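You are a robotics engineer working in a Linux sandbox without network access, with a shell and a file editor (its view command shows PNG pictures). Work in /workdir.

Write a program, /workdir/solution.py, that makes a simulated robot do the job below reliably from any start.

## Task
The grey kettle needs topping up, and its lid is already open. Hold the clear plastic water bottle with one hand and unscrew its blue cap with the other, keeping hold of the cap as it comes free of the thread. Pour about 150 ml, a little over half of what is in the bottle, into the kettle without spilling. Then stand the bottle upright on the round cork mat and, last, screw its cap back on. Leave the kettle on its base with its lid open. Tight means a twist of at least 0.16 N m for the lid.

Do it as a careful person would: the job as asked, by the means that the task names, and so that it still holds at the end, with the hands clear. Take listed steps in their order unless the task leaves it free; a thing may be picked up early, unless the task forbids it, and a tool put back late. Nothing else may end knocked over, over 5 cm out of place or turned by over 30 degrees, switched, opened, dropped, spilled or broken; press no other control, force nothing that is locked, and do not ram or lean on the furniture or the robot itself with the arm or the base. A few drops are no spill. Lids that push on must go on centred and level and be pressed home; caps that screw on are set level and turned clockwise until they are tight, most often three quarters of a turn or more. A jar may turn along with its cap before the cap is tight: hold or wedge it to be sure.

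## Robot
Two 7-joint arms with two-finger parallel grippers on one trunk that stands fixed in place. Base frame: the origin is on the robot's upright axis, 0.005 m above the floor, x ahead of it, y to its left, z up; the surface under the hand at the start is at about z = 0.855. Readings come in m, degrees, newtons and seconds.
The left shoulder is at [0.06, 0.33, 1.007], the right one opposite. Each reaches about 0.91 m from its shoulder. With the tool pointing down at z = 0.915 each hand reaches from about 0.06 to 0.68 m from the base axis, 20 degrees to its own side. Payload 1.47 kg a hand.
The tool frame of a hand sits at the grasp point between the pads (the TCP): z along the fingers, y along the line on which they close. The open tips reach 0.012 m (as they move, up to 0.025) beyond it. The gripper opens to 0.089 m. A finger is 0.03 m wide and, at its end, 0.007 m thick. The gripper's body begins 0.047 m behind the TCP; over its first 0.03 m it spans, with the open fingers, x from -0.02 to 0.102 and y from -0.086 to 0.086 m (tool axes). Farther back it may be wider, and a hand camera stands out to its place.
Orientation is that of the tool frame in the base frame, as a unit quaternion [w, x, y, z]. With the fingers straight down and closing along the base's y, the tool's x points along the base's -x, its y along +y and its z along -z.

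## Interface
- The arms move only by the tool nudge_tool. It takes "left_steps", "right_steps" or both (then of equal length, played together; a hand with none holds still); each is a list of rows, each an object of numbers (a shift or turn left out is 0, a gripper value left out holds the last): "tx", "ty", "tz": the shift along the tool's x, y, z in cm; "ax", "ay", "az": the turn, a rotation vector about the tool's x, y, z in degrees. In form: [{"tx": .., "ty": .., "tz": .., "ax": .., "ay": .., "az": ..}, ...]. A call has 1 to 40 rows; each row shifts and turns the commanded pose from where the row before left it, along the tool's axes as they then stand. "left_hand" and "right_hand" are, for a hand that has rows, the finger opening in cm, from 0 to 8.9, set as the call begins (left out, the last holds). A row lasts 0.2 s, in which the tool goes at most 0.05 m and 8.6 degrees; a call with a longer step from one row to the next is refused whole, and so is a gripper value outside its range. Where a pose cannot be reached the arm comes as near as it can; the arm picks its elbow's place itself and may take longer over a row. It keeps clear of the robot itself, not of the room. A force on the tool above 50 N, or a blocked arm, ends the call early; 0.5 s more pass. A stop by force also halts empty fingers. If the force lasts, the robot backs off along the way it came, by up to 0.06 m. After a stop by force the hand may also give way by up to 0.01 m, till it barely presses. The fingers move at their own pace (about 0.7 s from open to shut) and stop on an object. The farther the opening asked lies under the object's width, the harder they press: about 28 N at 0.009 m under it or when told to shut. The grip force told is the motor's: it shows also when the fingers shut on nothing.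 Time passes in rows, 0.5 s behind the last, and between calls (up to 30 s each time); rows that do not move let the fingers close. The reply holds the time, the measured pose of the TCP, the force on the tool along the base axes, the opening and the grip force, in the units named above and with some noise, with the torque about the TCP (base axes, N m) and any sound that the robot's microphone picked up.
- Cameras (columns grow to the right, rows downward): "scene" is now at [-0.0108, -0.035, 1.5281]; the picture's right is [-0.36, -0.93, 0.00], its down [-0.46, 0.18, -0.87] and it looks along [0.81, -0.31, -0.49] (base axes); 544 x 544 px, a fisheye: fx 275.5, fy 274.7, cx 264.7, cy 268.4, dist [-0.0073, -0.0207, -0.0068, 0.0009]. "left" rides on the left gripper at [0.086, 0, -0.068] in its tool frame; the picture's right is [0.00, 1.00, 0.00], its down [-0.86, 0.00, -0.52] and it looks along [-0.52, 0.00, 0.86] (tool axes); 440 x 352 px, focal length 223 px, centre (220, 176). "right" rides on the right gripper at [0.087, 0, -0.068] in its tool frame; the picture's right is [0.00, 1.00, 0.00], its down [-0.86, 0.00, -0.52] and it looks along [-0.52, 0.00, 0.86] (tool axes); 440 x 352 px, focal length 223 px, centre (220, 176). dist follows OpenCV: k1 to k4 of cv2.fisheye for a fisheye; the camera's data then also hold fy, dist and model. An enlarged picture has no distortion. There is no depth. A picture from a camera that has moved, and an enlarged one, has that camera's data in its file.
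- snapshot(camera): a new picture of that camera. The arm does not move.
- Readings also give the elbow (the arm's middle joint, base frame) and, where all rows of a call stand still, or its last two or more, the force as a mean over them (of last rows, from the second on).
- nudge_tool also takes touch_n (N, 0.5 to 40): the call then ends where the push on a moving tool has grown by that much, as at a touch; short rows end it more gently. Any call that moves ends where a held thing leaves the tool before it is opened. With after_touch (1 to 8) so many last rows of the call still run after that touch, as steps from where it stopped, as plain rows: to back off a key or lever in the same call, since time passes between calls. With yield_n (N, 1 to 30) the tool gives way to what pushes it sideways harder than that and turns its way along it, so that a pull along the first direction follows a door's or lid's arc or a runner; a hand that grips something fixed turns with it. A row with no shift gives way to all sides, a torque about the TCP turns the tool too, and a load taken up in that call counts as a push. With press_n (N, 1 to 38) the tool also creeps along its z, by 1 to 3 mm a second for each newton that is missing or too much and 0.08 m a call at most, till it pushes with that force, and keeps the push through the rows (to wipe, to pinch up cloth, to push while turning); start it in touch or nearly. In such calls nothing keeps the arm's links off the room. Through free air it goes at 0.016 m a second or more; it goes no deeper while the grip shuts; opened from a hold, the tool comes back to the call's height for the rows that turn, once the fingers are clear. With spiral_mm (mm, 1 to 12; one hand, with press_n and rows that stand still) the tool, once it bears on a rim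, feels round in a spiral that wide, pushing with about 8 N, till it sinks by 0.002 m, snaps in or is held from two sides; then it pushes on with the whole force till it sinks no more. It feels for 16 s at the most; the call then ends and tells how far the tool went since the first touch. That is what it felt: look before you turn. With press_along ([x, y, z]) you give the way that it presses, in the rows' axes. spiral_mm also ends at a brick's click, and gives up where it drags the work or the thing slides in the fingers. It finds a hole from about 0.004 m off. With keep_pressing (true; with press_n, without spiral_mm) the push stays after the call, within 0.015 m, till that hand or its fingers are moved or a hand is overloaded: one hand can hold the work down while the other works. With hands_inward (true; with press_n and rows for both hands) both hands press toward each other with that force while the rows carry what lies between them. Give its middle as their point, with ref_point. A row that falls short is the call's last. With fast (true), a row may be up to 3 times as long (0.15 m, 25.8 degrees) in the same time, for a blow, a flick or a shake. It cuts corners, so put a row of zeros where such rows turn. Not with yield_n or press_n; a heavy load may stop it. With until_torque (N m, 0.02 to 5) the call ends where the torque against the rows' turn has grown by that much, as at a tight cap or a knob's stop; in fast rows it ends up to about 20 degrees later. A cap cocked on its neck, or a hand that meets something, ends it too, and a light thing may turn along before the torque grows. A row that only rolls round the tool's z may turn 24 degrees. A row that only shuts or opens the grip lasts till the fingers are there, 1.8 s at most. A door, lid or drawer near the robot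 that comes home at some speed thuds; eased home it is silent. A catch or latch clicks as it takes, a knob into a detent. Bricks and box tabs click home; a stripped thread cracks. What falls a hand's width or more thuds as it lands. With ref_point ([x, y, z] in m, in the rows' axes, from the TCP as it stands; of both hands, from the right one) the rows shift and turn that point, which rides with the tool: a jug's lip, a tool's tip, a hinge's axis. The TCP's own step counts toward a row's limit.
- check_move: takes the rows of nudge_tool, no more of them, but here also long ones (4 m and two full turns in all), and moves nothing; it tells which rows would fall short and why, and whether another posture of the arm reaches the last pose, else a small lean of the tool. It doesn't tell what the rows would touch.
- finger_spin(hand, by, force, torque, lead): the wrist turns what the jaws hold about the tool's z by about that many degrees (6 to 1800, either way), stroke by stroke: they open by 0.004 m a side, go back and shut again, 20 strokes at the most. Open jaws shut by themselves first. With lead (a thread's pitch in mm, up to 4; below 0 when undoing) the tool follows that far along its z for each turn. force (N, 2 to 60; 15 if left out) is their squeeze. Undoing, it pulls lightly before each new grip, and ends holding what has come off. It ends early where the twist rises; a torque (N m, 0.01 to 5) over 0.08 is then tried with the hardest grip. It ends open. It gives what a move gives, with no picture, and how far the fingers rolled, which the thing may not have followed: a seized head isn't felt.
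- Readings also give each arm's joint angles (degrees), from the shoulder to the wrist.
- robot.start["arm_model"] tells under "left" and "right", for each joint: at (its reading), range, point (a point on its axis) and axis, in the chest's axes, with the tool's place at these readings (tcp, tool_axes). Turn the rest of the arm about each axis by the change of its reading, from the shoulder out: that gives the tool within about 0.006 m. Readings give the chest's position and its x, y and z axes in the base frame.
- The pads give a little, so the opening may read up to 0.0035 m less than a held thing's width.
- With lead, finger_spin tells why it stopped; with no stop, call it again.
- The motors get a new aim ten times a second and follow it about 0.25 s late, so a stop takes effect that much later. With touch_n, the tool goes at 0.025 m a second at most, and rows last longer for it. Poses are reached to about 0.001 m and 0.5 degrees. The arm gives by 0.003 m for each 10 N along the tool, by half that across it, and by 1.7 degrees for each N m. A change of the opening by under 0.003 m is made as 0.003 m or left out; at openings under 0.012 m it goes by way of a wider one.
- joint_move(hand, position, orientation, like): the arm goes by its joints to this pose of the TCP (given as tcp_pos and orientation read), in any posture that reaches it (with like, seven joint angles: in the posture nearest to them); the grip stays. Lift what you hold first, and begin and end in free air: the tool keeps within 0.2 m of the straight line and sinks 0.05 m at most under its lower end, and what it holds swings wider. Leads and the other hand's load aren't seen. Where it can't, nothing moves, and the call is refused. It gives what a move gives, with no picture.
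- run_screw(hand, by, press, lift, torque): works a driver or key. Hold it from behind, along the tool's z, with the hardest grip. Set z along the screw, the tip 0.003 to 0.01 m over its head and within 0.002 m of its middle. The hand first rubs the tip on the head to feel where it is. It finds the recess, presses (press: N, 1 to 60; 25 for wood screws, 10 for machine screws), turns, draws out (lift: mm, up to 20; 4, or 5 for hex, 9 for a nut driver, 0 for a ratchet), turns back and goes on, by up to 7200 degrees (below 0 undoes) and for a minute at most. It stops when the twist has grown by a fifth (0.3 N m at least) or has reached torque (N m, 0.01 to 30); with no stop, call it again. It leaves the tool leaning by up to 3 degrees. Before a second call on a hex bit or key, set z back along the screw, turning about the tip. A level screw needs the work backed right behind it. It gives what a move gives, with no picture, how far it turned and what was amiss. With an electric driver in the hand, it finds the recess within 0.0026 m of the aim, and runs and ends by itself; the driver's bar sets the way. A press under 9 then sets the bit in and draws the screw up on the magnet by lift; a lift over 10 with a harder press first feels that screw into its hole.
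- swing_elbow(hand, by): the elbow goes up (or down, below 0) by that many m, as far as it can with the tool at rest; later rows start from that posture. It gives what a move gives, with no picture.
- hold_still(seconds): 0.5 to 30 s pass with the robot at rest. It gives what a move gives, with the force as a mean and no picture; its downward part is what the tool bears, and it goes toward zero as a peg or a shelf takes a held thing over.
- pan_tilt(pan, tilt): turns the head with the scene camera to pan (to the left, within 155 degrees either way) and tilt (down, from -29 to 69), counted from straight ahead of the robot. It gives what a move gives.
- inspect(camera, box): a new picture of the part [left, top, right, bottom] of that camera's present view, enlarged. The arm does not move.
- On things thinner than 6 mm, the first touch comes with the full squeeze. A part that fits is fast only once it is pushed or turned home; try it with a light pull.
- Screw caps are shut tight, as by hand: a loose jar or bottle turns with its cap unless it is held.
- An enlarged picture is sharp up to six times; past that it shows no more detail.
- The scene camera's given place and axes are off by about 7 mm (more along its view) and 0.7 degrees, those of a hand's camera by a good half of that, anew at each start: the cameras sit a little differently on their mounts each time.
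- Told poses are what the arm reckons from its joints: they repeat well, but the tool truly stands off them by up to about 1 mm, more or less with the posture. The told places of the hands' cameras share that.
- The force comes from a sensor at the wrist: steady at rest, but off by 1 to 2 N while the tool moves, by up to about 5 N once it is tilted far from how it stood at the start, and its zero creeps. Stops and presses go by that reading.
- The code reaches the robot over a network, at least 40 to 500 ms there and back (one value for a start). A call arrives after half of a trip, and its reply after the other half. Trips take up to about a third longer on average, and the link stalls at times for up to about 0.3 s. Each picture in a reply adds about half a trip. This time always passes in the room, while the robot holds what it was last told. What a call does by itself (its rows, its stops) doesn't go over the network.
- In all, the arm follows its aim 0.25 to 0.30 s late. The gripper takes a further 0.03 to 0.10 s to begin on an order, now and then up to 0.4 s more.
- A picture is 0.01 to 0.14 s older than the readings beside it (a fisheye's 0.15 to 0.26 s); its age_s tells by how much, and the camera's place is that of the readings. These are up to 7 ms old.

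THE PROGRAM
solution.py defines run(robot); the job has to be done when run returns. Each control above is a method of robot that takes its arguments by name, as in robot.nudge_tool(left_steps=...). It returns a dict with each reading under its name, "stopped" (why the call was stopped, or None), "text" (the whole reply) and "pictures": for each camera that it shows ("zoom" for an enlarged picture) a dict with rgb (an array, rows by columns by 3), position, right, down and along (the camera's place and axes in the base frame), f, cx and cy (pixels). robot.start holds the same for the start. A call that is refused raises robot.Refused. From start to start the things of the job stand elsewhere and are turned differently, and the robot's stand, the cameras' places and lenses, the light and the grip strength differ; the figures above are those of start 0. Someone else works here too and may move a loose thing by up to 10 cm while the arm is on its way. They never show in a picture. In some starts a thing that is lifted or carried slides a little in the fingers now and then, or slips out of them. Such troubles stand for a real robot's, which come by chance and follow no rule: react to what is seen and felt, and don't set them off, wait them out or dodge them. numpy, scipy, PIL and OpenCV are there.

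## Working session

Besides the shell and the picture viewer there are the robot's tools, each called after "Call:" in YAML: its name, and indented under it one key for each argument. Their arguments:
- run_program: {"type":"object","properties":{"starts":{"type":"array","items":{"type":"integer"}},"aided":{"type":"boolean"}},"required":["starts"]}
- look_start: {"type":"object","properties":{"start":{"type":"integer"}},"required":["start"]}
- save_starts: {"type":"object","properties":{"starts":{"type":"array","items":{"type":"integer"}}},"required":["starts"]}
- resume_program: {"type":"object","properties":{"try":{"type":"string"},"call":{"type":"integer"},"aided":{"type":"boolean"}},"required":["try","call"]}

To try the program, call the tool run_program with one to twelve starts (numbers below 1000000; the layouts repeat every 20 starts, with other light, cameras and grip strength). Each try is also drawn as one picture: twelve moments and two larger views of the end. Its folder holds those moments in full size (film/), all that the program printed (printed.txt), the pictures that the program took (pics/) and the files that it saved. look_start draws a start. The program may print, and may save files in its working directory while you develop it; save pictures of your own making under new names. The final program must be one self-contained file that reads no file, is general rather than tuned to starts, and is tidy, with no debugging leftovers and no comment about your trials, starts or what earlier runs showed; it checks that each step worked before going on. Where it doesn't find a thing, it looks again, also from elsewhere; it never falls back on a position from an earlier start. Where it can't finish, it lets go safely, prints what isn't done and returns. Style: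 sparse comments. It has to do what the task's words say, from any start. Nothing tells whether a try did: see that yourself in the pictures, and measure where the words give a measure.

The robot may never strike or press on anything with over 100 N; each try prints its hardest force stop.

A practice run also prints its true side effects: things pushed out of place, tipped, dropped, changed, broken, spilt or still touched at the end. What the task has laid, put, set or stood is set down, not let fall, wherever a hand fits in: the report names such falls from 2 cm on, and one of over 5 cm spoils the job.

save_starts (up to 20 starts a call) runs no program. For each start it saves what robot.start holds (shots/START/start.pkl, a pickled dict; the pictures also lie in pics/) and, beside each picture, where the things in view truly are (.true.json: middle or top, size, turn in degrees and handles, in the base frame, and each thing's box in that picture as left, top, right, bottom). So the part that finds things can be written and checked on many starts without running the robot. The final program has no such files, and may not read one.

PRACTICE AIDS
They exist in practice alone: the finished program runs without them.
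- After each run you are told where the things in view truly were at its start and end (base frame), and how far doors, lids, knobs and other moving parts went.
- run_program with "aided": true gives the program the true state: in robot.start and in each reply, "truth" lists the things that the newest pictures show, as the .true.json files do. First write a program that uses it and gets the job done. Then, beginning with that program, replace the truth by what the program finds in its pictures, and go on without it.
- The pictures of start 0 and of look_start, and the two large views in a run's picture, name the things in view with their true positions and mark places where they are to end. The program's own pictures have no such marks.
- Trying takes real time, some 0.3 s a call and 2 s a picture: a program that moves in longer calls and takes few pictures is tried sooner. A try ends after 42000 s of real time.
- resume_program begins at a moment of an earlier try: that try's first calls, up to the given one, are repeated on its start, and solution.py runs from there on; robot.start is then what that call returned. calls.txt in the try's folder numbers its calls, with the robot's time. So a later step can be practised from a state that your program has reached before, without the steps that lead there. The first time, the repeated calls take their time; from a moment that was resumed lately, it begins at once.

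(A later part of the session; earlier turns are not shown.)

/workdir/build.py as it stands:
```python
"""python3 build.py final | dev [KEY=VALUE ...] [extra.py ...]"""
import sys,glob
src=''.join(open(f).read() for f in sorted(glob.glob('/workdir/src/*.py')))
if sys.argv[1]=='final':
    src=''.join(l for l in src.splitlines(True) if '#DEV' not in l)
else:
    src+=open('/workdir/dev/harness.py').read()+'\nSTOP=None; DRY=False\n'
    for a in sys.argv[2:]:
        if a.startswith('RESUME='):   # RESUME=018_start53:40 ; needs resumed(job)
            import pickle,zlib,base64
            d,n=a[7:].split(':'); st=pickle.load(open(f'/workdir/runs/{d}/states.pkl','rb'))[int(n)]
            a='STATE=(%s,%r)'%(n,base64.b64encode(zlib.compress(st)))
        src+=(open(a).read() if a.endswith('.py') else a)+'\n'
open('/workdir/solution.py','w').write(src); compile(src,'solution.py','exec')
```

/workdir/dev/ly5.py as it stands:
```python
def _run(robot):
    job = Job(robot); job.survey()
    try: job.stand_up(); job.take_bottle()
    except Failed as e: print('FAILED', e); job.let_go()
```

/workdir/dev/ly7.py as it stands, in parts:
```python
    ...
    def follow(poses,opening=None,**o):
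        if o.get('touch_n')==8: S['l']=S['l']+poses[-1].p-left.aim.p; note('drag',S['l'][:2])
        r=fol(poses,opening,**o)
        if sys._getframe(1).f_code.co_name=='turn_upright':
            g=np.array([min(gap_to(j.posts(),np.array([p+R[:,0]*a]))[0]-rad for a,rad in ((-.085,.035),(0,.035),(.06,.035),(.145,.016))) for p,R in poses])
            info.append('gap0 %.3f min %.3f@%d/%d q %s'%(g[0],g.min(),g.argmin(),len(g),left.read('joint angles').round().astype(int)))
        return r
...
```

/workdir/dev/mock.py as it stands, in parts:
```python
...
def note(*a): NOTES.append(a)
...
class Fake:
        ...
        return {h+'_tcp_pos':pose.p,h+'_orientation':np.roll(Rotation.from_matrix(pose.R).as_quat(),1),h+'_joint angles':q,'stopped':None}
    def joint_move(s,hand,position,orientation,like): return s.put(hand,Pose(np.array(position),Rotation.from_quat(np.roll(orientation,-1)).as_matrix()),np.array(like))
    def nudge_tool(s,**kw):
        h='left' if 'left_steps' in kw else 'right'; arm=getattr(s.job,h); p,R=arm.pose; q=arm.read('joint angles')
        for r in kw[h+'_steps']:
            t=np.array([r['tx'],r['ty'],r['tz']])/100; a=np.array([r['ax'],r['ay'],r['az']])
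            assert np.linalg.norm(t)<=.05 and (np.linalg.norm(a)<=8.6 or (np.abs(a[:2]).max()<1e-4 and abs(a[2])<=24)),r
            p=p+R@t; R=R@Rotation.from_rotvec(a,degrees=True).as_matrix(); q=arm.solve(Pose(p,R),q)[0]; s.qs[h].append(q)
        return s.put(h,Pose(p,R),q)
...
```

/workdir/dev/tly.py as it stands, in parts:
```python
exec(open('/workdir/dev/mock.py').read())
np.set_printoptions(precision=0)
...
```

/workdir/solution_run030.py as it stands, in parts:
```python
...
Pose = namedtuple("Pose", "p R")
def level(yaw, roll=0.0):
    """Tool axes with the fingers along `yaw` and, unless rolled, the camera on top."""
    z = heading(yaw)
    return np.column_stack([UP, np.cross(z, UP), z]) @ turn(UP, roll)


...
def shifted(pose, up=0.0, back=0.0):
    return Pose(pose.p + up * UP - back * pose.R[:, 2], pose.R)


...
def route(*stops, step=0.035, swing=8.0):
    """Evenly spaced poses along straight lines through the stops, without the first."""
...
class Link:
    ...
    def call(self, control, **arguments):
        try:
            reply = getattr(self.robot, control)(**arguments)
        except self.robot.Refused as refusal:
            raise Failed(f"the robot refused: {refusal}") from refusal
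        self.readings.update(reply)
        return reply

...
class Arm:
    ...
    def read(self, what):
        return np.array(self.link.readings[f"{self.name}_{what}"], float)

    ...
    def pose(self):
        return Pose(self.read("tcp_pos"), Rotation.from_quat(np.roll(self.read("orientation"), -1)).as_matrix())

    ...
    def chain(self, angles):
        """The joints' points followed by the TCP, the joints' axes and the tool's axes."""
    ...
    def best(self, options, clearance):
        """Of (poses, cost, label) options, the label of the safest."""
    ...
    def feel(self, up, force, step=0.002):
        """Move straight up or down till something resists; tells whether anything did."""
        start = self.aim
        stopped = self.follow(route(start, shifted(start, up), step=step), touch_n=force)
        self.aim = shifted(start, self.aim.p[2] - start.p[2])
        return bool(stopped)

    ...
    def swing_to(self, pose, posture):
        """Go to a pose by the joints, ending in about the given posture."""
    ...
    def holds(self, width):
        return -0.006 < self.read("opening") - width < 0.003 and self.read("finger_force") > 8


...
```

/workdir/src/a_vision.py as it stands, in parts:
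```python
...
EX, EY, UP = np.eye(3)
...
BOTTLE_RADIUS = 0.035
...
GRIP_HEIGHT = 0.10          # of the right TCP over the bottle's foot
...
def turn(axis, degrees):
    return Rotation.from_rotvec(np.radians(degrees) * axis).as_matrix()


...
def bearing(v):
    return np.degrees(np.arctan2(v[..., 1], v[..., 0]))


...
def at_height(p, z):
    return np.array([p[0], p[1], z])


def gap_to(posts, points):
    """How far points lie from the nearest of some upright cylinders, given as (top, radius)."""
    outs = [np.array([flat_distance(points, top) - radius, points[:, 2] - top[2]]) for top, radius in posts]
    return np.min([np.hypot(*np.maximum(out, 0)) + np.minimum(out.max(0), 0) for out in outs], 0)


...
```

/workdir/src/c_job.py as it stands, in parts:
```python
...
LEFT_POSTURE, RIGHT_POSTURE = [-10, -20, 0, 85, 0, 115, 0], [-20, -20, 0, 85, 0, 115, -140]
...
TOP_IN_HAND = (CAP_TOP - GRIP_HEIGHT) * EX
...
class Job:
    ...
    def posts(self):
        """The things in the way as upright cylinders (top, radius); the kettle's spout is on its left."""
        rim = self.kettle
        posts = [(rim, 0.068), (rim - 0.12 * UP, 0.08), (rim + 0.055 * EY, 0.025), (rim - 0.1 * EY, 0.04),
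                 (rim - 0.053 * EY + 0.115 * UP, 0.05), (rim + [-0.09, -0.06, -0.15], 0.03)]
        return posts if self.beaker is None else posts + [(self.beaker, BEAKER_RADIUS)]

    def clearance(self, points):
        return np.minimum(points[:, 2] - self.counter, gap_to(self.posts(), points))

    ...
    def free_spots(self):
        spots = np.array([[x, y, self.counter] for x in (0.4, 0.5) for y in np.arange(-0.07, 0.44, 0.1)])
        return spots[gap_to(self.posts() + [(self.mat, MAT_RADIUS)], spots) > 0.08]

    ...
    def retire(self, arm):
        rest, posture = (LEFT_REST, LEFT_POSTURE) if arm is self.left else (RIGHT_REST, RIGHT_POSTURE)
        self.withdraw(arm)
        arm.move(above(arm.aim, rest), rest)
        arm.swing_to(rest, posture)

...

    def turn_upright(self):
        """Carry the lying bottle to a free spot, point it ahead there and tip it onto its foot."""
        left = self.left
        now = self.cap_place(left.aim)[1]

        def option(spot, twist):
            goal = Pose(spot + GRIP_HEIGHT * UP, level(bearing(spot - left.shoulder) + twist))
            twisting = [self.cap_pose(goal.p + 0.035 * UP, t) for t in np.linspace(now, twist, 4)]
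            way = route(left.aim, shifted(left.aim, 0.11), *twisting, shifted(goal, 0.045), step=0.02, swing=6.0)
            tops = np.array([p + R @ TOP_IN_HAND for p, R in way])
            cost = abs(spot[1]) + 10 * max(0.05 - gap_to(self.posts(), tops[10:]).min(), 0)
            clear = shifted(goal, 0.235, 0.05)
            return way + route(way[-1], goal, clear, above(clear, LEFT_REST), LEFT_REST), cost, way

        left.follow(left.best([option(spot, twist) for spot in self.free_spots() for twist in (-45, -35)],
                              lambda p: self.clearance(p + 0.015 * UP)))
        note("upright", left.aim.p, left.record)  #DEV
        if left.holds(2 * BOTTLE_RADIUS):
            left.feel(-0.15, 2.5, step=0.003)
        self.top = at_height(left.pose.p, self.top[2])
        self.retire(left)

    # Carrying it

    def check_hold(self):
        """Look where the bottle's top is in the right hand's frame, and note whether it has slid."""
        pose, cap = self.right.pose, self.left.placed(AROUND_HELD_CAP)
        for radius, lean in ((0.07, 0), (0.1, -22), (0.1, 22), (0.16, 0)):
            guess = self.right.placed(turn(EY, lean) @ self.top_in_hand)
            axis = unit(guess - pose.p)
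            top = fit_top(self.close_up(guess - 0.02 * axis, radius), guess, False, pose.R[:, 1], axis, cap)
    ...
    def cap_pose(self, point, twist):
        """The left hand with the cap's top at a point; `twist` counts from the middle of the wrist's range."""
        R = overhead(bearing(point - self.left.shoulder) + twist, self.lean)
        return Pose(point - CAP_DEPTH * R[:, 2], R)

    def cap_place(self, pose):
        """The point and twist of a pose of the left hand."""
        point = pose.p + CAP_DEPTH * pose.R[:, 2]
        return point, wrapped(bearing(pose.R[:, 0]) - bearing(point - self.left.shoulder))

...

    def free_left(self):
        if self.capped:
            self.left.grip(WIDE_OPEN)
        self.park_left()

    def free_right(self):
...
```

```bash
cd /workdir && python3 - <<'E'
s=open('src/c_job.py').read()
old=s[s.index("    def turn_upright(self):"):s.index('    # Carrying it')]
new='''    def turn_upright(self):
        """Carry the lying bottle to a free spot, swing it round there and tip it onto its foot."""
        left = self.left
        twists = np.linspace(self.cap_place(left.aim)[1], -45.0, 4)

        def option(spot):
            swinging = [self.cap_pose(spot + (GRIP_HEIGHT + 0.035) * UP, twist) for twist in twists]
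            way = route(left.aim, shifted(left.aim, 0.11), *swinging, step=0.02, swing=6.0)
            tops = np.array([p + R @ TOP_IN_HAND for p, R in way[9:]])
            return way, abs(spot[1]) + 10 * max(0.05 - gap_to(self.posts(), tops).min(), 0), way

        way = left.best([option(spot) for spot in self.free_spots()], lambda p: self.clearance(p + 0.015 * UP))
        note("upright", way[-1].p, left.record)  #DEV
        if not left.follow(way):
            left.swing_to(left.aim, LEFT_POSTURE)       # or the elbow sinks as the hand tips
            left.follow(route(left.aim, Pose(left.aim.p, level(bearing(left.aim.R[:, 0]))), swing=6.0))
        if left.holds(2 * BOTTLE_RADIUS):
            left.feel(-0.15, 2.5, step=0.003)
        self.top = at_height(left.pose.p, self.top[2])
        self.retire(left)

'''
s=s.replace(old,new)
s=s.replace('''    def free_left(self):
        if self.capped:
''','''    def free_left(self):
        if self.left.holds(2 * BOTTLE_RADIUS):
            self.left.feel(-0.15, 2.5)
        if self.capped:
''')
open('src/c_job.py','w').write(s)
m=open('dev/mock.py').read()
m=m.replace("    def joint_move(s,hand,position,orientation,like): return","""    def joint_move(s,hand,position,orientation,like):
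        arm=getattr(s.job,hand); P=np.array([arm.chain(q)[0][-1]+.15*arm.chain(q)[2][:,0] for q in np.linspace(arm.read('joint angles'),like,9)])
        if np.linalg.norm(P[0]-P[-1])<.02: note('jm',np.array([np.linalg.norm(P-P[0],axis=1).max(),(P-P[0])[:,2].min()]),0)
        return""")
open('dev/mock.py','w').write(m)
E
python3 dev/ly7.py | sed 's/K \[.*M \[[^]]*\]//'
```

```text
29 [0.49 0.05] 325  ok lim 21 j7 upright [0.4  0.03] 0.78; jm [0. 0.] 0.00; jm [ 0. -0.] 0.00; plan grip  0.94; gap0 0.005 min 0.005@0/20 q [ -4  -6  43 116   4  69 -49] gap0 0.135 min 0.135@0/15 q [  26   -5  -14  150  102   81 -146]
69 [0.85 0.05] 86  the bottle lies out of the left hand's reach lim 59 j6
89 [0.4 0.3] 279  ok lim 23 j7 upright [0.4  0.03] 0.88; jm [ 0. -0.] 0.00; jm [ 0. -0.] 0.00; plan grip  0.98; gap0 0.258 min 0.130@25/26 q [ 22  -5  19 114   2  71 -46] gap0 0.135 min 0.135@0/15 q [  26   -7  -15  150  101   79 -144]
109 [0.46 0.06] 319  ok lim 22 j7 upright [0.4  0.03] 0.88; jm [0. 0.] 0.00; jm [ 0. -0.] 0.00; plan grip  0.96; gap0 0.011 min 0.011@0/19 q [ -6  -6  46 115   5  70 -49] gap0 0.135 min 0.135@0/15 q [  26   -6  -14  150  102   80 -146]
129 [0.63 0.36] 265  ok lim 23 j7 upright [0.4  0.03] 0.88; jm [ 0. -0.] 0.00; jm [ 0. -0.] 0.00; plan grip  0.97; gap0 0.111 min 0.111@0/35 q [-13  -7  52 115   6  70 -50] gap0 0.135 min 0.135@0/15 q [  26   -6  -15  150  102   80 -145]
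149 [0.43 0.01] 344  ok lim 21 j7 upright [0.4  0.03] 0.88; jm [0. 0.] 0.00; jm [ 0. -0.] 0.00; plan grip  0.92; gap0 0.020 min 0.020@0/20 q [ -1  -6  41 116   4  68 -48] gap0 0.135 min 0.135@0/15 q [  25   -4  -14  150  102   81 -147]
169 [ 0.59 -0.01] 28  ok lim 21 j7 drag [0.5  0.04] 0.00; upright [0.4  0.03] 0.85; jm [0. 0.] 0.00; jm [ 0. -0.] 0.00; plan grip  0.94; gap0 0.094 min 0.048@20/30 q [  9  -5  31 116   3  69 -47] gap0 0.135 min 0.135@0/15 q [  26   -5  -14  150  102   81 -146]
189 [0.52 0.41] 329  ok lim 23 j7 upright [0.4  0.03] 0.88; jm [0. 0.] 0.00; jm [ 0. -0.] 0.00; plan grip  0.98; gap0 0.118 min 0.101@21/29 q [ 10  -5  30 114   3  70 -47] gap0 0.135 min 0.135@0/15 q [  26   -7  -15  150  101   80 -145]
209 [0.42 0.02] 338  ok lim 21 j7 upright [0.4  0.03] 0.88; jm [0. 0.] 0.00; jm [ 0. -0.] 0.00; plan grip  0.92; gap0 0.025 min 0.025@0/20 q [ -3  -6  42 116   4  68 -48] gap0 0.135 min 0.135@0/15 q [  25   -4  -14  150  102   81 -147]
249 [ 0.52 -0.36] 6  the bottle lies out of the left hand's reach lim 59 j6
269 [ 0.39 -0.16] 244  ok lim 24 j7 upright [0.4  0.03] 0.88; jm [ 0.13 -0.13] 0.00; jm [ 0. -0.] 0.00; plan grip  0.99; gap0 0.084 min 0.084@0/19 q [-45  37 106 112 -36  82 -16] gap0 0.137 min 0.137@0/16 q [  27   -7  -15  150  101   79 -144]
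289 [ 0.51 -0.08] 233  ok lim 24 j7 drag [0.45 0.  ] 0.00; upright [0.4  0.03] 0.85; jm [ 0.08 -0.08] 0.00; jm [ 0. -0.] 0.00; plan grip  0.99; gap0 0.106 min 0.106@0/18 q [-58  19 108 113 -19  74 -30] gap0 0.135 min 0.135@0/16 q [  27   -7  -15  150  101   79 -144]
309 [0.42 0.23] 332  ok lim 23 j7 upright [0.4  0.03] 0.97; jm [0. 0.] 0.00; jm [ 0. -0.] 0.00; plan grip  0.98; gap0 0.201 min 0.063@15/22 q [  6  -6  34 114   3  71 -48] gap0 0.135 min 0.135@0/15 q [  27   -7  -15  150  101   79 -144]
329 [0.64 0.25] 291  ok lim 22 j7 upright [0.4  0.03] 0.88; jm [ 0. -0.] 0.00; jm [ 0. -0.] 0.00; plan grip  0.96; gap0 0.093 min 0.068@12/26 q [ -8  -7  47 115   5  70 -49] gap0 0.135 min 0.135@0/15 q [  26   -6  -15  150  102   80 -146]
349 [ 0.59 -0.  ] 356  ok lim 21 j7 drag [0.5  0.04] 0.00; upright [0.4  0.03] 0.88; jm [0. 0.] 0.00; jm [ 0. -0.] 0.00; plan grip  0.93; gap0 0.063 min 0.049@16/27 q [  2  -5  38 116   4  68 -48] gap0 0.135 min 0.135@0/15 q [  25   -4  -14  150  102   81 -147]
369 [ 0.76 -0.05] 163  ok lim 21 j7 drag [ 0.67 -0.02] 0.00; drag [0.58 0.02] 0.00; upright [0.4  0.03] 0.35; jm [ 0.05 -0.05] 0.00; jm [ 0. -0.] 0.00; plan grip  0.91; gap0 0.017 min 0.012@7/36 q [-73   9 118 116  -9  68 -38] gap0 0.135 min 0.135@0/15 q [  25   -4  -14  150  102   81 -147]
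389 [ 0.5  -0.08] 93  ok lim 22 j7 drag [0.44 0.01] 0.00; upright [0.4  0.03] 0.83; jm [0. 0.] 0.00; jm [ 0. -0.] 0.00; plan grip  0.94; gap0 0.077 min 0.050@29/39 q [ -2  -6  41 116   4  69 -48] gap0 0.136 min 0.136@0/15 q [  26   -5  -14  150  102   80 -146]
409 [0.43 0.31] 248  ok lim 23 j7 upright [0.4  0.03] 0.85; jm [ 0. -0.] 0.00; jm [ 0. -0.] 0.00; plan grip  0.97; gap0 0.290 min 0.130@32/33 q [ 28  -5  13 115   1  70 -46] gap0 0.135 min 0.135@0/15 q [  26   -6  -15  150  102   80 -145]
429 [ 0.57 -0.01] 8  ok lim 21 j7 drag [0.48 0.04] 0.00; upright [0.4  0.03] 0.85; jm [0. 0.] 0.00; jm [ 0. -0.] 0.00; plan grip  0.93; gap0 0.078 min 0.048@16/26 q [  4  -5  36 116   3  68 -48] gap0 0.135 min 0.135@0/15 q [  25   -4  -14  150  102   81 -147]
449 [0.55 0.41] 267  ok lim 23 j7 upright [0.4  0.03] 0.88; jm [ 0. -0.] 0.00; jm [ 0. -0.] 0.00; plan grip  0.97; gap0 0.203 min 0.130@38/39 q [  9  -5  32 115   3  70 -47] gap0 0.135 min 0.135@0/15 q [  26   -6  -15  150  102   80 -145]
509 [0.61 0.22] 273  ok lim 22 j7 upright [0.4  0.03] 0.88; jm [ 0. -0.] 0.00; jm [ 0. -0.] 0.00; plan grip  0.96; gap0 0.106 min 0.087@8/26 q [-13  -7  52 115   6  70 -50] gap0 0.135 min 0.135@0/15 q [  26   -6  -14  150  102   80 -146]
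529 [0.46 0.34] 275  ok lim 23 j7 upright [0.4  0.03] 0.88; jm [ 0. -0.] 0.00; jm [ 0. -0.] 0.00; plan grip  0.98; gap0 0.259 min 0.130@30/31 q [ 13  -5  27 114   3  70 -47] gap0 0.135 min 0.135@0/15 q [  26   -6  -15  150  101   80 -145]
549 [ 0.36 -0.02] 353  ok lim 22 j7 upright [0.4  0.03] 0.88; jm [0. 0.] 0.00; jm [ 0. -0.] 0.00; plan grip  0.95; gap0 0.062 min 0.049@15/25 q [ -1  -6  41 115   4  69 -48] gap0 0.135 min 0.135@0/16 q [  26   -5  -14  150  102   80 -146]
569 [0.52 0.09] 347  ok lim 21 j7 upright [0.4  0.03] 0.85; jm [0. 0.] 0.00; jm [ 0. -0.] 0.00; plan grip  0.93; gap0 0.093 min 0.046@9/25 q [  3  -5  37 116   4  68 -48] gap0 0.135 min 0.135@0/15 q [  26   -5  -14  150  102   81 -146]
589 [0.67 0.35] 308  ok lim 22 j7 upright [0.4  0.03] 0.71; jm [ 0. -0.] 0.00; jm [ 0. -0.] 0.00; plan grip  0.96; gap0 0.009 min 0.009@0/30 q [ -4  -6  43 115   5  70 -49] gap0 0.135 min 0.135@0/15 q [  26   -6  -14  150  102   80 -146]
609 [ 0.64 -0.  ] 10  ok lim 21 j7 drag [0.54 0.03] 0.00; upright [0.4  0.03] 0.58; jm [0. 0.] 0.00; jm [ 0. -0.] 0.00; plan grip  0.94; gap0 0.059 min 0.048@19/29 q [  5  -5  35 116   3  69 -48] gap0 0.135 min 0.135@0/15 q [  26   -5  -14  150  102   81 -146]
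629 [0.5  0.18] 294  ok lim 22 j7 upright [0.4  0.03] 0.97; jm [ 0. -0.] 0.00; jm [ 0. -0.] 0.00; plan grip  0.96; gap0 0.097 min 0.088@8/18 q [ -9  -7  48 115   5  70 -49] gap0 0.135 min 0.135@0/15 q [  26   -6  -14  150  102   80 -145]
```

```bash
cd /workdir && python3 - <<'E'
s=open('src/c_job.py').read()
s=s.replace('''            left.swing_to(left.aim, LEFT_POSTURE)       # or the elbow sinks as the hand tips
''','''            self.link.call("swing_elbow", hand="left", by=0.1)
            left.swing_to(left.aim, LEFT_POSTURE)       # from other postures the elbow sinks as the hand tips
''').replace("(GRIP_HEIGHT + 0.035) * UP, twist)","(GRIP_HEIGHT + 0.045) * UP, twist)").replace("shifted(left.aim, 0.11), *swinging","shifted(left.aim, 0.125), *swinging")
open('src/c_job.py','w').write(s)
m=open('dev/mock.py').read()
m=m.replace("    def nudge_tool(s,**kw):","    def swing_elbow(s,**kw): return {}\n    def nudge_tool(s,**kw):")
open('dev/mock.py','w').write(m)
E
python3 dev/ly7.py | cut -c1-130 | sed 's/K \[.*M \[[^]]*\]//' | grep -v "ok lim 2"; python3 build.py dev DRY=True dev/ly5.py
```

```text
69 [0.85 0.05] 86  the bottle lies out of the left hand's reach lim 59 j6
249 [ 0.52 -0.36] 6  the bottle lies out of the left hand's reach lim 59 j6
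```

Call:
run_program:
  starts: [269,289,369,389,409,429]
  aided: true

```text
start 269: the program ran to its end; ended at 68 s after 28 calls; force stops 0; side effects: none; picture: runs/036_start269/film.png
truly, at the start (base frame, m): large water bottle middle [0.383, -0.179, 0.904], turned 154.0 degrees; kettle middle [0.629, -0.162, 0.983], turned -84.0 degrees; cork trivet middle [0.516, 0.181, 0.875], turned 105.0 degrees; kettle lid middle [0.632, -0.183, 1.141], turned to 82.0 degrees (shut 0.0, open 82.0); lid middle [0.33, -0.289, 0.904], turned 154.0 degrees; left curtain middle [0.753, -0.08, 1.487], its own corners [[0.695, 0.351, 1.042], [0.782, -0.518, 1.037], [0.8, -0.519, 1.94], [0.713, 0.341, 1.939]], 5% lying open
truly, at the end (base frame, m): large water bottle middle [0.401, 0.006, 0.903], turned -178.0 degrees; kettle middle [0.629, -0.162, 0.983], turned -84.0 degrees; cork trivet middle [0.516, 0.181, 0.875], turned 105.0 degrees; kettle lid middle [0.632, -0.183, 1.141], turned to 82.0 degrees (shut 0.0, open 82.0); water heater gas cock middle [0.746, 0.636, 1.214], turned to -0.0 degrees (shut 0.0, open 90.0)
truly, parts that move: kettle lid turns from 0 (shut) to 82 (open) degrees: 82 at the start, 82 to 82 on the way, 82 at the end; water heater igniter button slides from 0 (shut) to 2 (open) mm: -0 at the start, -0 to -0 on the way, -0 at the end; water heater knob turns from 0 (shut) to 170 (open) degrees: 0 at the start, 0 to 0 on the way, 0 at the end; water heater gas cock turns from 0 (shut) to 90 (open) degrees: -0 at the start, -0 to -0 on the way, -0 at the end; kettle switch turns from 0 (shut) to 14 (open) degrees: 0 at the start, 0 to 0 on the way, 0 at the end; kitchen top drawer slides from 0 (shut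) to 384 (open) mm: 0 at the start, 0 to 0 on the way, 0 at the end; cooker front left knob turns from 0 (shut) to 160 (open) degrees: 0 at the start, 0 to 0 on the way, 0 at the end; kitchen third drawer slides from 0 (shut) to 384 (open) mm: 0 at the start, 0 to 0 on the way, 0 at the end
FAILED the robot refused: it found no way there; nothing moved

start 289: the program ran to its end; ended at 133 s after 43 calls; force stops 0; side effects: none; picture: runs/036_start289/film.png
truly, at the start (base frame, m): large water bottle middle [0.494, -0.099, 0.904], turned 143.0 degrees; kettle middle [0.627, -0.16, 0.984], turned -85.0 degrees; cork trivet middle [0.515, 0.181, 0.876], turned 105.0 degrees; kettle lid middle [0.63, -0.182, 1.142], turned to 82.0 degrees (shut 0.0, open 82.0)
truly, at the end (base frame, m): large water bottle middle [0.401, 0.007, 0.904], turned -176.0 degrees; kettle middle [0.627, -0.16, 0.984], turned -85.0 degrees; cork trivet middle [0.515, 0.181, 0.876], turned 105.0 degrees; kettle lid middle [0.63, -0.182, 1.142], turned to 82.0 degrees (shut 0.0, open 82.0); water heater gas cock middle [0.746, 0.637, 1.215], turned to -0.0 degrees (shut 0.0, open 90.0)
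truly, parts that move: kettle lid turns from 0 (shut) to 82 (open) degrees: 82 at the start, 82 to 82 on the way, 82 at the end; water heater gas cock turns from 0 (shut) to 90 (open) degrees: -0 at the start, -0 to -0 on the way, -0 at the end; kettle switch turns from 0 (shut) to 14 (open) degrees: 0 at the start, 0 to 0 on the way, 0 at the end; kitchen top drawer slides from 0 (shut) to 384 (open) mm: 0 at the start, 0 to 0 on the way, 0 at the end; cooker front left knob turns from 0 (shut) to 160 (open) degrees: 0 at the start, 0 to 0 on the way, 0 at the end; kitchen third drawer slides from 0 (shut) to 384 (open) mm: 0 at the start, 0 to 0 on the way, 0 at the end; cooker back left knob turns from 0 (shut) to 160 (open) degrees: 0 at the start, 0 to 0 on the way, 0 at the end; water heater igniter button slides from 0 (shut) to 2 (open) mm: -0 at the start, -0 to -0 on the way, -0 at the end
FAILED the robot refused: it found no way there; nothing moved

start 369: the program ran to its end; ended at 31 s after 18 calls; force stops 0; side effects: none; picture: runs/036_start369/film.png
truly, at the start (base frame, m): large water bottle middle [0.74, -0.045, 0.886], turned -107.0 degrees; kettle middle [0.627, -0.164, 0.965], turned -86.0 degrees; cork trivet middle [0.516, 0.181, 0.857], turned 105.0 degrees; kettle lid middle [0.629, -0.186, 1.123], turned to 81.9 degrees (shut 0.0, open 82.0)
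truly, at the end (base frame, m): large water bottle middle [0.74, -0.045, 0.886], turned -107.0 degrees; kettle middle [0.627, -0.164, 0.965], turned -86.0 degrees; cork trivet middle [0.516, 0.181, 0.857], turned 105.0 degrees; kettle lid middle [0.629, -0.186, 1.123], turned to 81.9 degrees (shut 0.0, open 82.0)
truly, parts that move: kettle lid turns from 0 (shut) to 82 (open) degrees: 81.9 at the start, 81.9 to 81.9 on the way, 81.9 at the end; water heater gas cock turns from 0 (shut) to 90 (open) degrees: -0 at the start, -0 to -0 on the way, -0 at the end; kettle switch turns from 0 (shut) to 14 (open) degrees: 0 at the start, 0 to 0 on the way, 0 at the end
FAILED the bottle lies out of the left hand's reach

start 389: the program ran to its end; ended at 131 s after 53 calls; force stops 0; side effects: big water bottle is still touched; picture: runs/036_start389/film.png
truly, at the start (base frame, m): large water bottle middle [0.496, -0.05, 0.89], turned -175.0 degrees; kettle middle [0.628, -0.161, 0.97], turned -84.0 degrees; cork trivet middle [0.515, 0.181, 0.863], turned 105.0 degrees; kettle lid middle [0.631, -0.183, 1.129], turned to 81.9 degrees (shut 0.0, open 82.0); lid middle [0.488, 0.071, 0.89], turned -175.0 degrees
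truly, at the end (base frame, m): large water bottle middle [0.407, 0.032, 0.982], turned -74.0 degrees; kettle middle [0.628, -0.161, 0.97], turned -84.0 degrees; cork trivet middle [0.52, 0.182, 0.863], turned 106.0 degrees; lid middle [0.407, 0.032, 1.104], turned -74.0 degrees; kettle switch middle [0.534, -0.195, 0.895], turned to 0.0 degrees (shut 0.0, open 14.0); kettle base middle [0.624, -0.129, 0.868], turned -85.0 degrees; kitchen top drawer middle [0.513, -0.166, 0.716], slid to 0.0 (shut 0.0, open 0.384); kettle lid middle [0.631, -0.182, 1.129], turned to 81.9 degrees (shut 0.0, open 82.0); kettle base cord middle [0.77, 0.06, 0.862]; water heater gas cock middle [0.746, 0.637, 1.202], turned to -0.0 degrees (shut 0.0, open 90.0)
truly, parts that move: kettle lid turns from 0 (shut) to 82 (open) degrees: 81.9 at the start, 81.9 to 81.9 on the way, 81.9 at the end; water heater igniter button slides from 0 (shut) to 2 (open) mm: -0 at the start, -0 to -0 on the way, -0 at the end; water heater gas cock turns from 0 (shut) to 90 (open) degrees: -0 at the start, -0 to -0 on the way, -0 at the end; kettle switch turns from 0 (shut) to 14 (open) degrees: 0 at the start, 0 to 0 on the way, 0 at the end; kitchen top drawer slides from 0 (shut) to 384 (open) mm: 0 at the start, 0 to 0 on the way, 0 at the end; kitchen third drawer slides from 0 (shut) to 384 (open) mm: 0 at the start, 0 to 0 on the way, 0 at the end; pan cupboard right door turns from 0 (shut) to 100 (open) degrees: 0 at the start, 0 to 0 on the way, 0 at the end; water heater knob turns from 0 (shut) to 170 (open) degrees: 0 at the start, 0 to 0 on the way, 0 at the end

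start 409: the program ran to its end; ended at 85 s after 38 calls; force stops 0; side effects: big water bottle is still touched; picture: runs/036_start409/film.png
truly, at the start (base frame, m): large water bottle middle [0.421, 0.285, 0.897], turned -23.0 degrees; kettle middle [0.627, -0.161, 0.977], turned -85.0 degrees; cork trivet middle [0.512, 0.182, 0.869], turned 105.0 degrees; kettle lid middle [0.63, -0.182, 1.136], turned to 82.0 degrees (shut 0.0, open 82.0); lid middle [0.375, 0.172, 0.897], turned -23.0 degrees
truly, at the end (base frame, m): large water bottle middle [0.404, 0.022, 0.989], turned 75.0 degrees; kettle middle [0.627, -0.161, 0.977], turned -85.0 degrees; cork trivet middle [0.512, 0.182, 0.869], turned 105.0 degrees; lid middle [0.404, 0.022, 1.111], turned 75.0 degrees; kettle switch middle [0.533, -0.194, 0.901], turned to 0.0 degrees (shut 0.0, open 14.0); kettle base middle [0.624, -0.129, 0.875], turned -85.0 degrees; kitchen top drawer middle [0.513, -0.166, 0.723], slid to 0.0 (shut 0.0, open 0.384); kettle lid middle [0.63, -0.182, 1.136], turned to 82.0 degrees (shut 0.0, open 82.0); kettle base cord middle [0.771, 0.06, 0.869]; water heater gas cock middle [0.746, 0.636, 1.208], turned to -0.0 degrees (shut 0.0, open 90.0)
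truly, parts that move: kettle lid turns from 0 (shut) to 82 (open) degrees: 82 at the start, 82 to 82 on the way, 82 at the end; water heater igniter button slides from 0 (shut) to 2 (open) mm: -0 at the start, -0 to -0 on the way, -0 at the end; water heater knob turns from 0 (shut) to 170 (open) degrees: 0 at the start, 0 to 0 on the way, 0 at the end; water heater gas cock turns from 0 (shut) to 90 (open) degrees: -0 at the start, -0 to -0 on the way, -0 at the end; pan cupboard right door turns from 0 (shut) to 100 (open) degrees: 0 at the start, 0 to 0 on the way, 0 at the end; kettle switch turns from 0 (shut) to 14 (open) degrees: 0 at the start, 0 to 0 on the way, 0 at the end; kitchen top drawer slides from 0 (shut) to 384 (open) mm: 0 at the start, 0 to 0 on the way, 0 at the end

start 429: the program ran to its end; ended at 126 s after 53 calls; force stops 0; side effects: big water bottle is still touched; picture: runs/036_start429/film.png
truly, at the start (base frame, m): large water bottle middle [0.597, -0.008, 0.888], turned -83.0 degrees; kettle middle [0.627, -0.16, 0.967], turned -85.0 degrees; cork trivet middle [0.515, 0.181, 0.86], turned 105.0 degrees; kettle lid middle [0.63, -0.182, 1.126], turned to 81.9 degrees (shut 0.0, open 82.0)
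truly, at the end (base frame, m): large water bottle middle [0.4, 0.032, 0.979], turned -102.0 degrees; kettle middle [0.627, -0.16, 0.967], turned -85.0 degrees; cork trivet middle [0.515, 0.181, 0.86], turned 105.0 degrees; lid middle [0.4, 0.032, 1.101], turned -102.0 degrees; kettle switch middle [0.533, -0.193, 0.892], turned to 0.0 degrees (shut 0.0, open 14.0); kettle base middle [0.624, -0.129, 0.865], turned -85.0 degrees; kitchen top drawer middle [0.513, -0.166, 0.713], slid to 0.0 (shut 0.0, open 0.384); kettle lid middle [0.63, -0.182, 1.126], turned to 81.9 degrees (shut 0.0, open 82.0); kettle base cord middle [0.771, 0.06, 0.859]; water heater gas cock middle [0.746, 0.637, 1.199], turned to -0.0 degrees (shut 0.0, open 90.0)
truly, parts that move: kettle lid turns from 0 (shut) to 82 (open) degrees: 81.9 at the start, 81.9 to 81.9 on the way, 81.9 at the end; water heater igniter button slides from 0 (shut) to 2 (open) mm: -0 at the start, -0 to -0 on the way, -0 at the end; water heater gas cock turns from 0 (shut) to 90 (open) degrees: -0 at the start, -0 to -0 on the way, -0 at the end; kettle switch turns from 0 (shut) to 14 (open) degrees: 0 at the start, 0 to 0 on the way, 0 at the end; kitchen top drawer slides from 0 (shut) to 384 (open) mm: 0 at the start, 0 to 0 on the way, 0 at the end; kitchen third drawer slides from 0 (shut) to 384 (open) mm: 0 at the start, 0 to 0 on the way, 0 at the end; water heater knob turns from 0 (shut) to 170 (open) degrees: 0 at the start, 0 to 0 on the way, 0 at the end
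```

```bash
cd /workdir && grep -v "^      T" runs/036_start269/log.txt | tail -18 | cut -c1-250; echo; grep -v "^      T" runs/036_start289/log.txt | tail -14 | cut -c1-250; echo; grep -v "^      T" runs/036_start369/log.txt | tail -12 | cut -c1-200; echo;  grep -v "^      T" runs/036_start409/log.txt | grep -A9 upright | cut -c1-220
```

```text
  * grip lying [ 0.3988 -0.1604  0.915 ] [ 0.  0. -1.] 0.75
13 nudge_ touch_n=5.0 left_hand=8.9 left=13 t 31.4 w60 [0.3989, -0.1604, 0.9149] F [-0.1, 0.5, -0.3] M [-0.08, -0.02, 0.0] o 0.0888 q [8, 49, 70, 87, -47, 77, -34]
14 nudge_ touch_n=3.0 left=30 t 34.8 w15 [0.3986, -0.1602, 0.8909] F [-0.6, 0.7, 0.5] M [-0.03, 0.0, -0.01] o 0.0888 q [7, 51, 70, 89, -49, 75, -33] !! ["stopped in row 14 (left hand): the force on the tool changed by as much as was asked; the comman
15 nudge_ left=1 t 35.6 w5 [0.3983, -0.1604, 0.9024] F [-0.5, -0.1, -0.1] M [0.0, 0.02, 0.02] o 0.0888 q [7, 50, 70, 88, -48, 76, -33]
16 nudge_ left_hand=2.0 left=1 t 37.3 w5 [0.3982, -0.1601, 0.9034] F [-1.3, 0.7, 1.29] M [-0.08, 0.1, -0.02] o 0.0647 q [7, 50, 70, 88, -48, 76, -33]
  * upright [0.4   0.03  1.017] 0.97
17 nudge_ left=20 t 41.9 w15 [0.3996, 0.0296, 1.0179] F [-0.5, 0.1, -4.5] M [0.02, -0.06, 0.0] o 0.0647 q [-48, 32, 105, 112, -31, 79, -20]
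18 swing_ by=0.1 t 43.1 w4 [0.3994, 0.0301, 1.0176] F [-0.3, 0.3, -4.2] M [-0.01, -0.04, -0.01] o 0.0647 q [-69, 12, 115, 114, -12, 72, -36] !! ['left hand out of reach, approached as far as the arm can: row 1']
19 joint_move REFUSED it found no way there; nothing moved
20 nudge_ touch_n=2.5 left=40 t 51.8 w27 [0.3995, 0.0303, 0.938] F [-0.2, 0.0, -4.0] M [0.0, -0.02, 0.0] o 0.0647 q [-64, 5, 106, 123, -6, 58, -41]
21 nudge_ touch_n=2.5 left=36 t 56.2 w15 [0.3997, 0.03, 0.904] F [0.1, -0.1, -3.1] M [-0.02, -0.03, 0.0] o 0.0647 q [-66, -4, 107, 126, 5, 52, -49] !! ["stopped in row 19 (left hand): the force on the tool changed by as much as was asked; the command
22 nudge_ left_hand=8.9 left=1 t 57.2 w6 [0.3998, 0.03, 0.9041] F [-0.09, -0.05, -0.67] M [0.01, -0.02, 0.0] o 0.0884 q [-66, -4, 107, 126, 5, 52, -49]
23 nudge_ left=11 t 60.0 w13 [0.4002, 0.0307, 1.1643] F [0.1, 0.2, -0.2] M [-0.02, 0.01, -0.01] o 0.0884 q [-64, 6, 110, 86, -6, 96, -40]
24 nudge_ left=15 t 63.6 w15 [0.3584, 0.4302, 1.3018] F [-0.1, -0.6, 0.0] M [0.08, -0.02, -0.01] o 0.0884 q [-111, 29, 134, 69, -26, 128, 28]
25 nudge_ right_hand=8.9 right=1 t 64.4 w3 [0.3302, -0.4401, 1.2903] F [-0.24, 0.13, -0.14] M [-0.01, -0.04, 0.01] o 0.0888 q [-20, -19, -2, 79, -1, 119, -141]
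26 nudge_ right=3 t 65.6 w6 [0.3304, -0.4402, 1.3394] F [-0.1, 0.1, 0.0] M [-0.02, 0.0, 0.01] o 0.0888 q [-19, -9, -2, 58, 0, 131, -142]
27 nudge_ right=3 t 66.8 w4 [0.3296, -0.4402, 1.2902] F [-0.2, 0.3, -0.4] M [-0.04, -0.03, 0.0] o 0.0888 q [-19, -19, -2, 79, -1, 120, -141]
28 joint_  t 67.6 w3 [0.33, -0.4402, 1.2899] F [-0.3, 0.4, 0.0] M [-0.06, -0.05, 0.0] o 0.0888 q [-19, -19, -2, 80, -1, 119, -141]

31 nudge_ left_hand=2.0 left=1 t 99.5 w7 [0.4447, -0.0026, 0.903] F [0.61, 0.22, 3.05] M [-0.03, -0.09, -0.04] o 0.0647 q [-22, 28, 70, 113, -30, 60, -66]
  * upright [0.4   0.03  1.017] 0.97
32 nudge_ left=19 t 104.2 w13 [0.3995, 0.0283, 1.0171] F [0.2, 0.1, -3.7] M [-0.01, 0.02, -0.01] o 0.0647 q [-66, 13, 113, 113, -12, 72, -35]
33 swing_ by=0.1 t 105.8 w4 [0.3992, 0.0282, 1.0169] F [-0.2, 0.1, -3.8] M [-0.01, -0.04, 0.0] o 0.0647 q [-95, 6, 138, 114, -4, 71, -41] !! ['left hand out of reach, approached as far as the arm can: row 1']
34 joint_move REFUSED it found no way there; nothing moved
35 nudge_ touch_n=2.5 left=40 t 115.0 w28 [0.3995, 0.0287, 0.9367] F [-0.4, 0.4, -3.8] M [-0.07, -0.06, -0.01] o 0.0647 q [-92, 2, 134, 123, -1, 58, -44]
36 nudge_ touch_n=2.5 left=36 t 119.5 w13 [0.3996, 0.0287, 0.9054] F [-0.4, 0.6, -2.4] M [-0.1, -0.08, -0.01] o 0.0647 q [-91, -2, 132, 126, 2, 52, -46] !! ["stopped in row 19 (left hand): the force on the tool changed by as much as was asked; the co
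37 nudge_ left_hand=8.9 left=1 t 120.7 w7 [0.3997, 0.0286, 0.9055] F [-0.33, 0.38, -0.1] M [-0.04, -0.04, 0.0] o 0.0884 q [-91, -2, 132, 126, 2, 52, -46]
38 nudge_ left=11 t 123.9 w12 [0.3989, 0.0281, 1.1639] F [0.0, 0.3, 0.5] M [-0.05, -0.03, -0.02] o 0.0884 q [-86, 3, 130, 86, -2, 95, -43]
39 nudge_ left=15 t 127.7 w15 [0.3575, 0.4283, 1.3027] F [0.0, 0.0, 0.3] M [-0.01, 0.0, -0.01] o 0.0884 q [-123, 24, 136, 70, -20, 126, 22]
40 nudge_ right_hand=8.9 right=1 t 128.8 w4 [0.3303, -0.4401, 1.2906] F [0.36, 0.22, -0.06] M [-0.03, 0.06, 0.0] o 0.0889 q [-20, -19, -1, 79, 0, 120, -142]
41 nudge_ right=3 t 130.2 w6 [0.3297, -0.4404, 1.3407] F [0.1, 0.3, 0.3] M [-0.06, 0.02, 0.0] o 0.0889 q [-20, -9, -2, 58, 0, 131, -142]
42 nudge_ right=3 t 131.7 w6 [0.3302, -0.4397, 1.2901] F [0.1, 0.2, -0.1] M [-0.04, 0.02, 0.01] o 0.0889 q [-19, -19, -2, 79, 0, 120, -141]
43 joint_  t 132.8 w4 [0.3303, -0.4399, 1.2896] F [0.1, 0.1, -0.3] M [-0.02, 0.01, 0.0] o 0.0889 q [-19, -19, -2, 79, 0, 120, -141]

10 inspec camera=left t None w2
  * fit_lying [ 0.7711 -0.0482  0.895 ] 162.0 0.5647
11 nudge_ left=26 t 19.2 w26 [0.5138, 0.0762, 1.1753] F [-0.3, -0.2, 0.0] M [0.04, -0.04, -0.01] o 0.0887 q [-6, 19, 48, 64, -14, 103, -81]
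12 inspec camera=left t None w1
  * fit_lying [ 0.7644 -0.0611  0.88  ] 162.0 0.9487
  * sight left [ 0.7617 -0.0534  0.895 ] bias [ 0.0091  0.0057 -0.    ] res 0.0
13 nudge_ left_hand=8.9 left=1 t 20.3 w4 [0.5138, 0.0763, 1.1752] F [-0.28, -0.14, -0.04] M [0.04, -0.03, 0.0] o 0.0887 q [-6, 19, 48, 64, -14, 103, -81]
14 nudge_ left=28 t 26.5 w25 [0.3591, 0.4303, 1.3015] F [-0.3, -0.2, 0.0] M [0.05, -0.03, 0.0] o 0.0887 q [-47, -14, 20, 71, 6, 122, -6]
15 nudge_ right_hand=8.9 right=1 t 27.4 w3 [0.3302, -0.4399, 1.2902] F [0.45, 0.1, 0.14] M [0.0, 0.04, 0.0] o 0.0887 q [-20, -19, -2, 80, -1, 119, -142]
16 nudge_ right=3 t 28.6 w5 [0.3303, -0.4398, 1.3396] F [0.0, 0.3, -0.1] M [-0.04, 0.0, -0.01] o 0.0887 q [-19, -9, -2, 59, 0, 130, -142]
17 nudge_ right=3 t 29.8 w5 [0.3299, -0.4399, 1.2902] F [0.2, -0.1, 0.3] M [0.03, 0.04, 0.01] o 0.0887 q [-19, -19, -2, 80, -1, 119, -141]
18 joint_  t 30.7 w4 [0.3298, -0.4398, 1.2902] F [0.3, 0.0, 0.1] M [0.0, 0.05, 0.0] o 0.0887 q [-19, -19, -2, 80, -1, 119, -141]

  * upright [0.4   0.03  1.017] 0.97
17 nudge_ left=34 t 47.7 w27 [0.4005, 0.0304, 1.0173] F [0.3, 0.0, -4.1] M [0.03, 0.02, 0.01] o 0.0653 q [29, -5, 12, 114, 1, 71, -46]
18 swing_ by=0.1 t 49.0 w5 [0.4001, 0.03, 1.0173] F [0.0, -0.2, -4.4] M [0.06, -0.01, 0.0] o 0.0653 q [29, -5, 12, 114, 1, 71, -46] !! ['left hand out of reach, approached as far as the arm can: row 1']
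19 joint_  t 50.2 w4 [0.4, 0.0299, 1.0169] F [0.1, -0.2, -4.0] M [0.05, 0.01, 0.01] o 0.0653 q [19, -5, 22, 114, 2, 71, -47]
20 nudge_ left=15 t 54.0 w14 [0.4006, 0.0301, 1.0172] F [0.2, 0.1, -4.5] M [0.0, 0.02, -0.04] o 0.0655 q [27, -7, -15, 150, 102, 79, -144]
21 nudge_ touch_n=2.5 left=40 t 58.7 w14 [0.4003, 0.03, 0.9662] F [-0.3, -0.2, -4.4] M [-0.06, 0.0, 0.04] o 0.0653 q [26, 2, -15, 150, 103, 83, -152] !! ["stopped in row 20 (left hand): the force on the tool changed by a
22 nudge_ left_hand=8.9 left=1 t 59.9 w5 [0.4003, 0.03, 0.9663] F [-0.35, -0.24, -1.32] M [-0.08, 0.01, 0.05] o 0.0888 q [26, 2, -15, 150, 103, 83, -152]
23 nudge_ left=11 t 63.0 w13 [0.3966, 0.0801, 1.1932] F [-0.2, -0.1, -0.4] M [-0.06, 0.01, 0.02] o 0.0888 q [21, -30, -14, 142, 88, 76, -113]
24 nudge_ left=21 t 68.0 w21 [0.3593, 0.4301, 1.2901] F [-0.5, 0.0, 0.1] M [0.02, -0.07, 0.0] o 0.0888 q [-20, -15, 1, 76, 0, 119, -1]
25 joint_  t 69.1 w6 [0.3599, 0.4299, 1.2896] F [0.0, -0.1, -0.1] M [0.01, -0.02, 0.0] o 0.0888 q [-16, -15, -2, 76, 0, 119, 0]
```

```bash
cd /workdir && python3 - <<'E'
s=open('src/c_job.py').read()
old=s[s.index("        if not left.follow(way):\n            self.link.call(\"swing_elbow\""):s.index("        if left.holds(2 * BOTTLE_RADIUS):\n            left.feel(-0.15, 2.5, step=0.003)")]
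new='''        stopped = left.follow(way)
        for lean in (20, 40, 60, 90):
            if not stopped:
                stopped = left.follow(route(left.aim, Pose(way[-1].p, way[-1].R @ turn(EY, lean)), swing=6.0))
                self.link.call("swing_elbow", hand="left", by=0.1)
'''
open('src/c_job.py','w').write(s.replace(old,new))
E
python3 build.py dev DRY=True dev/ly5.py
```

```text
(no output)
```

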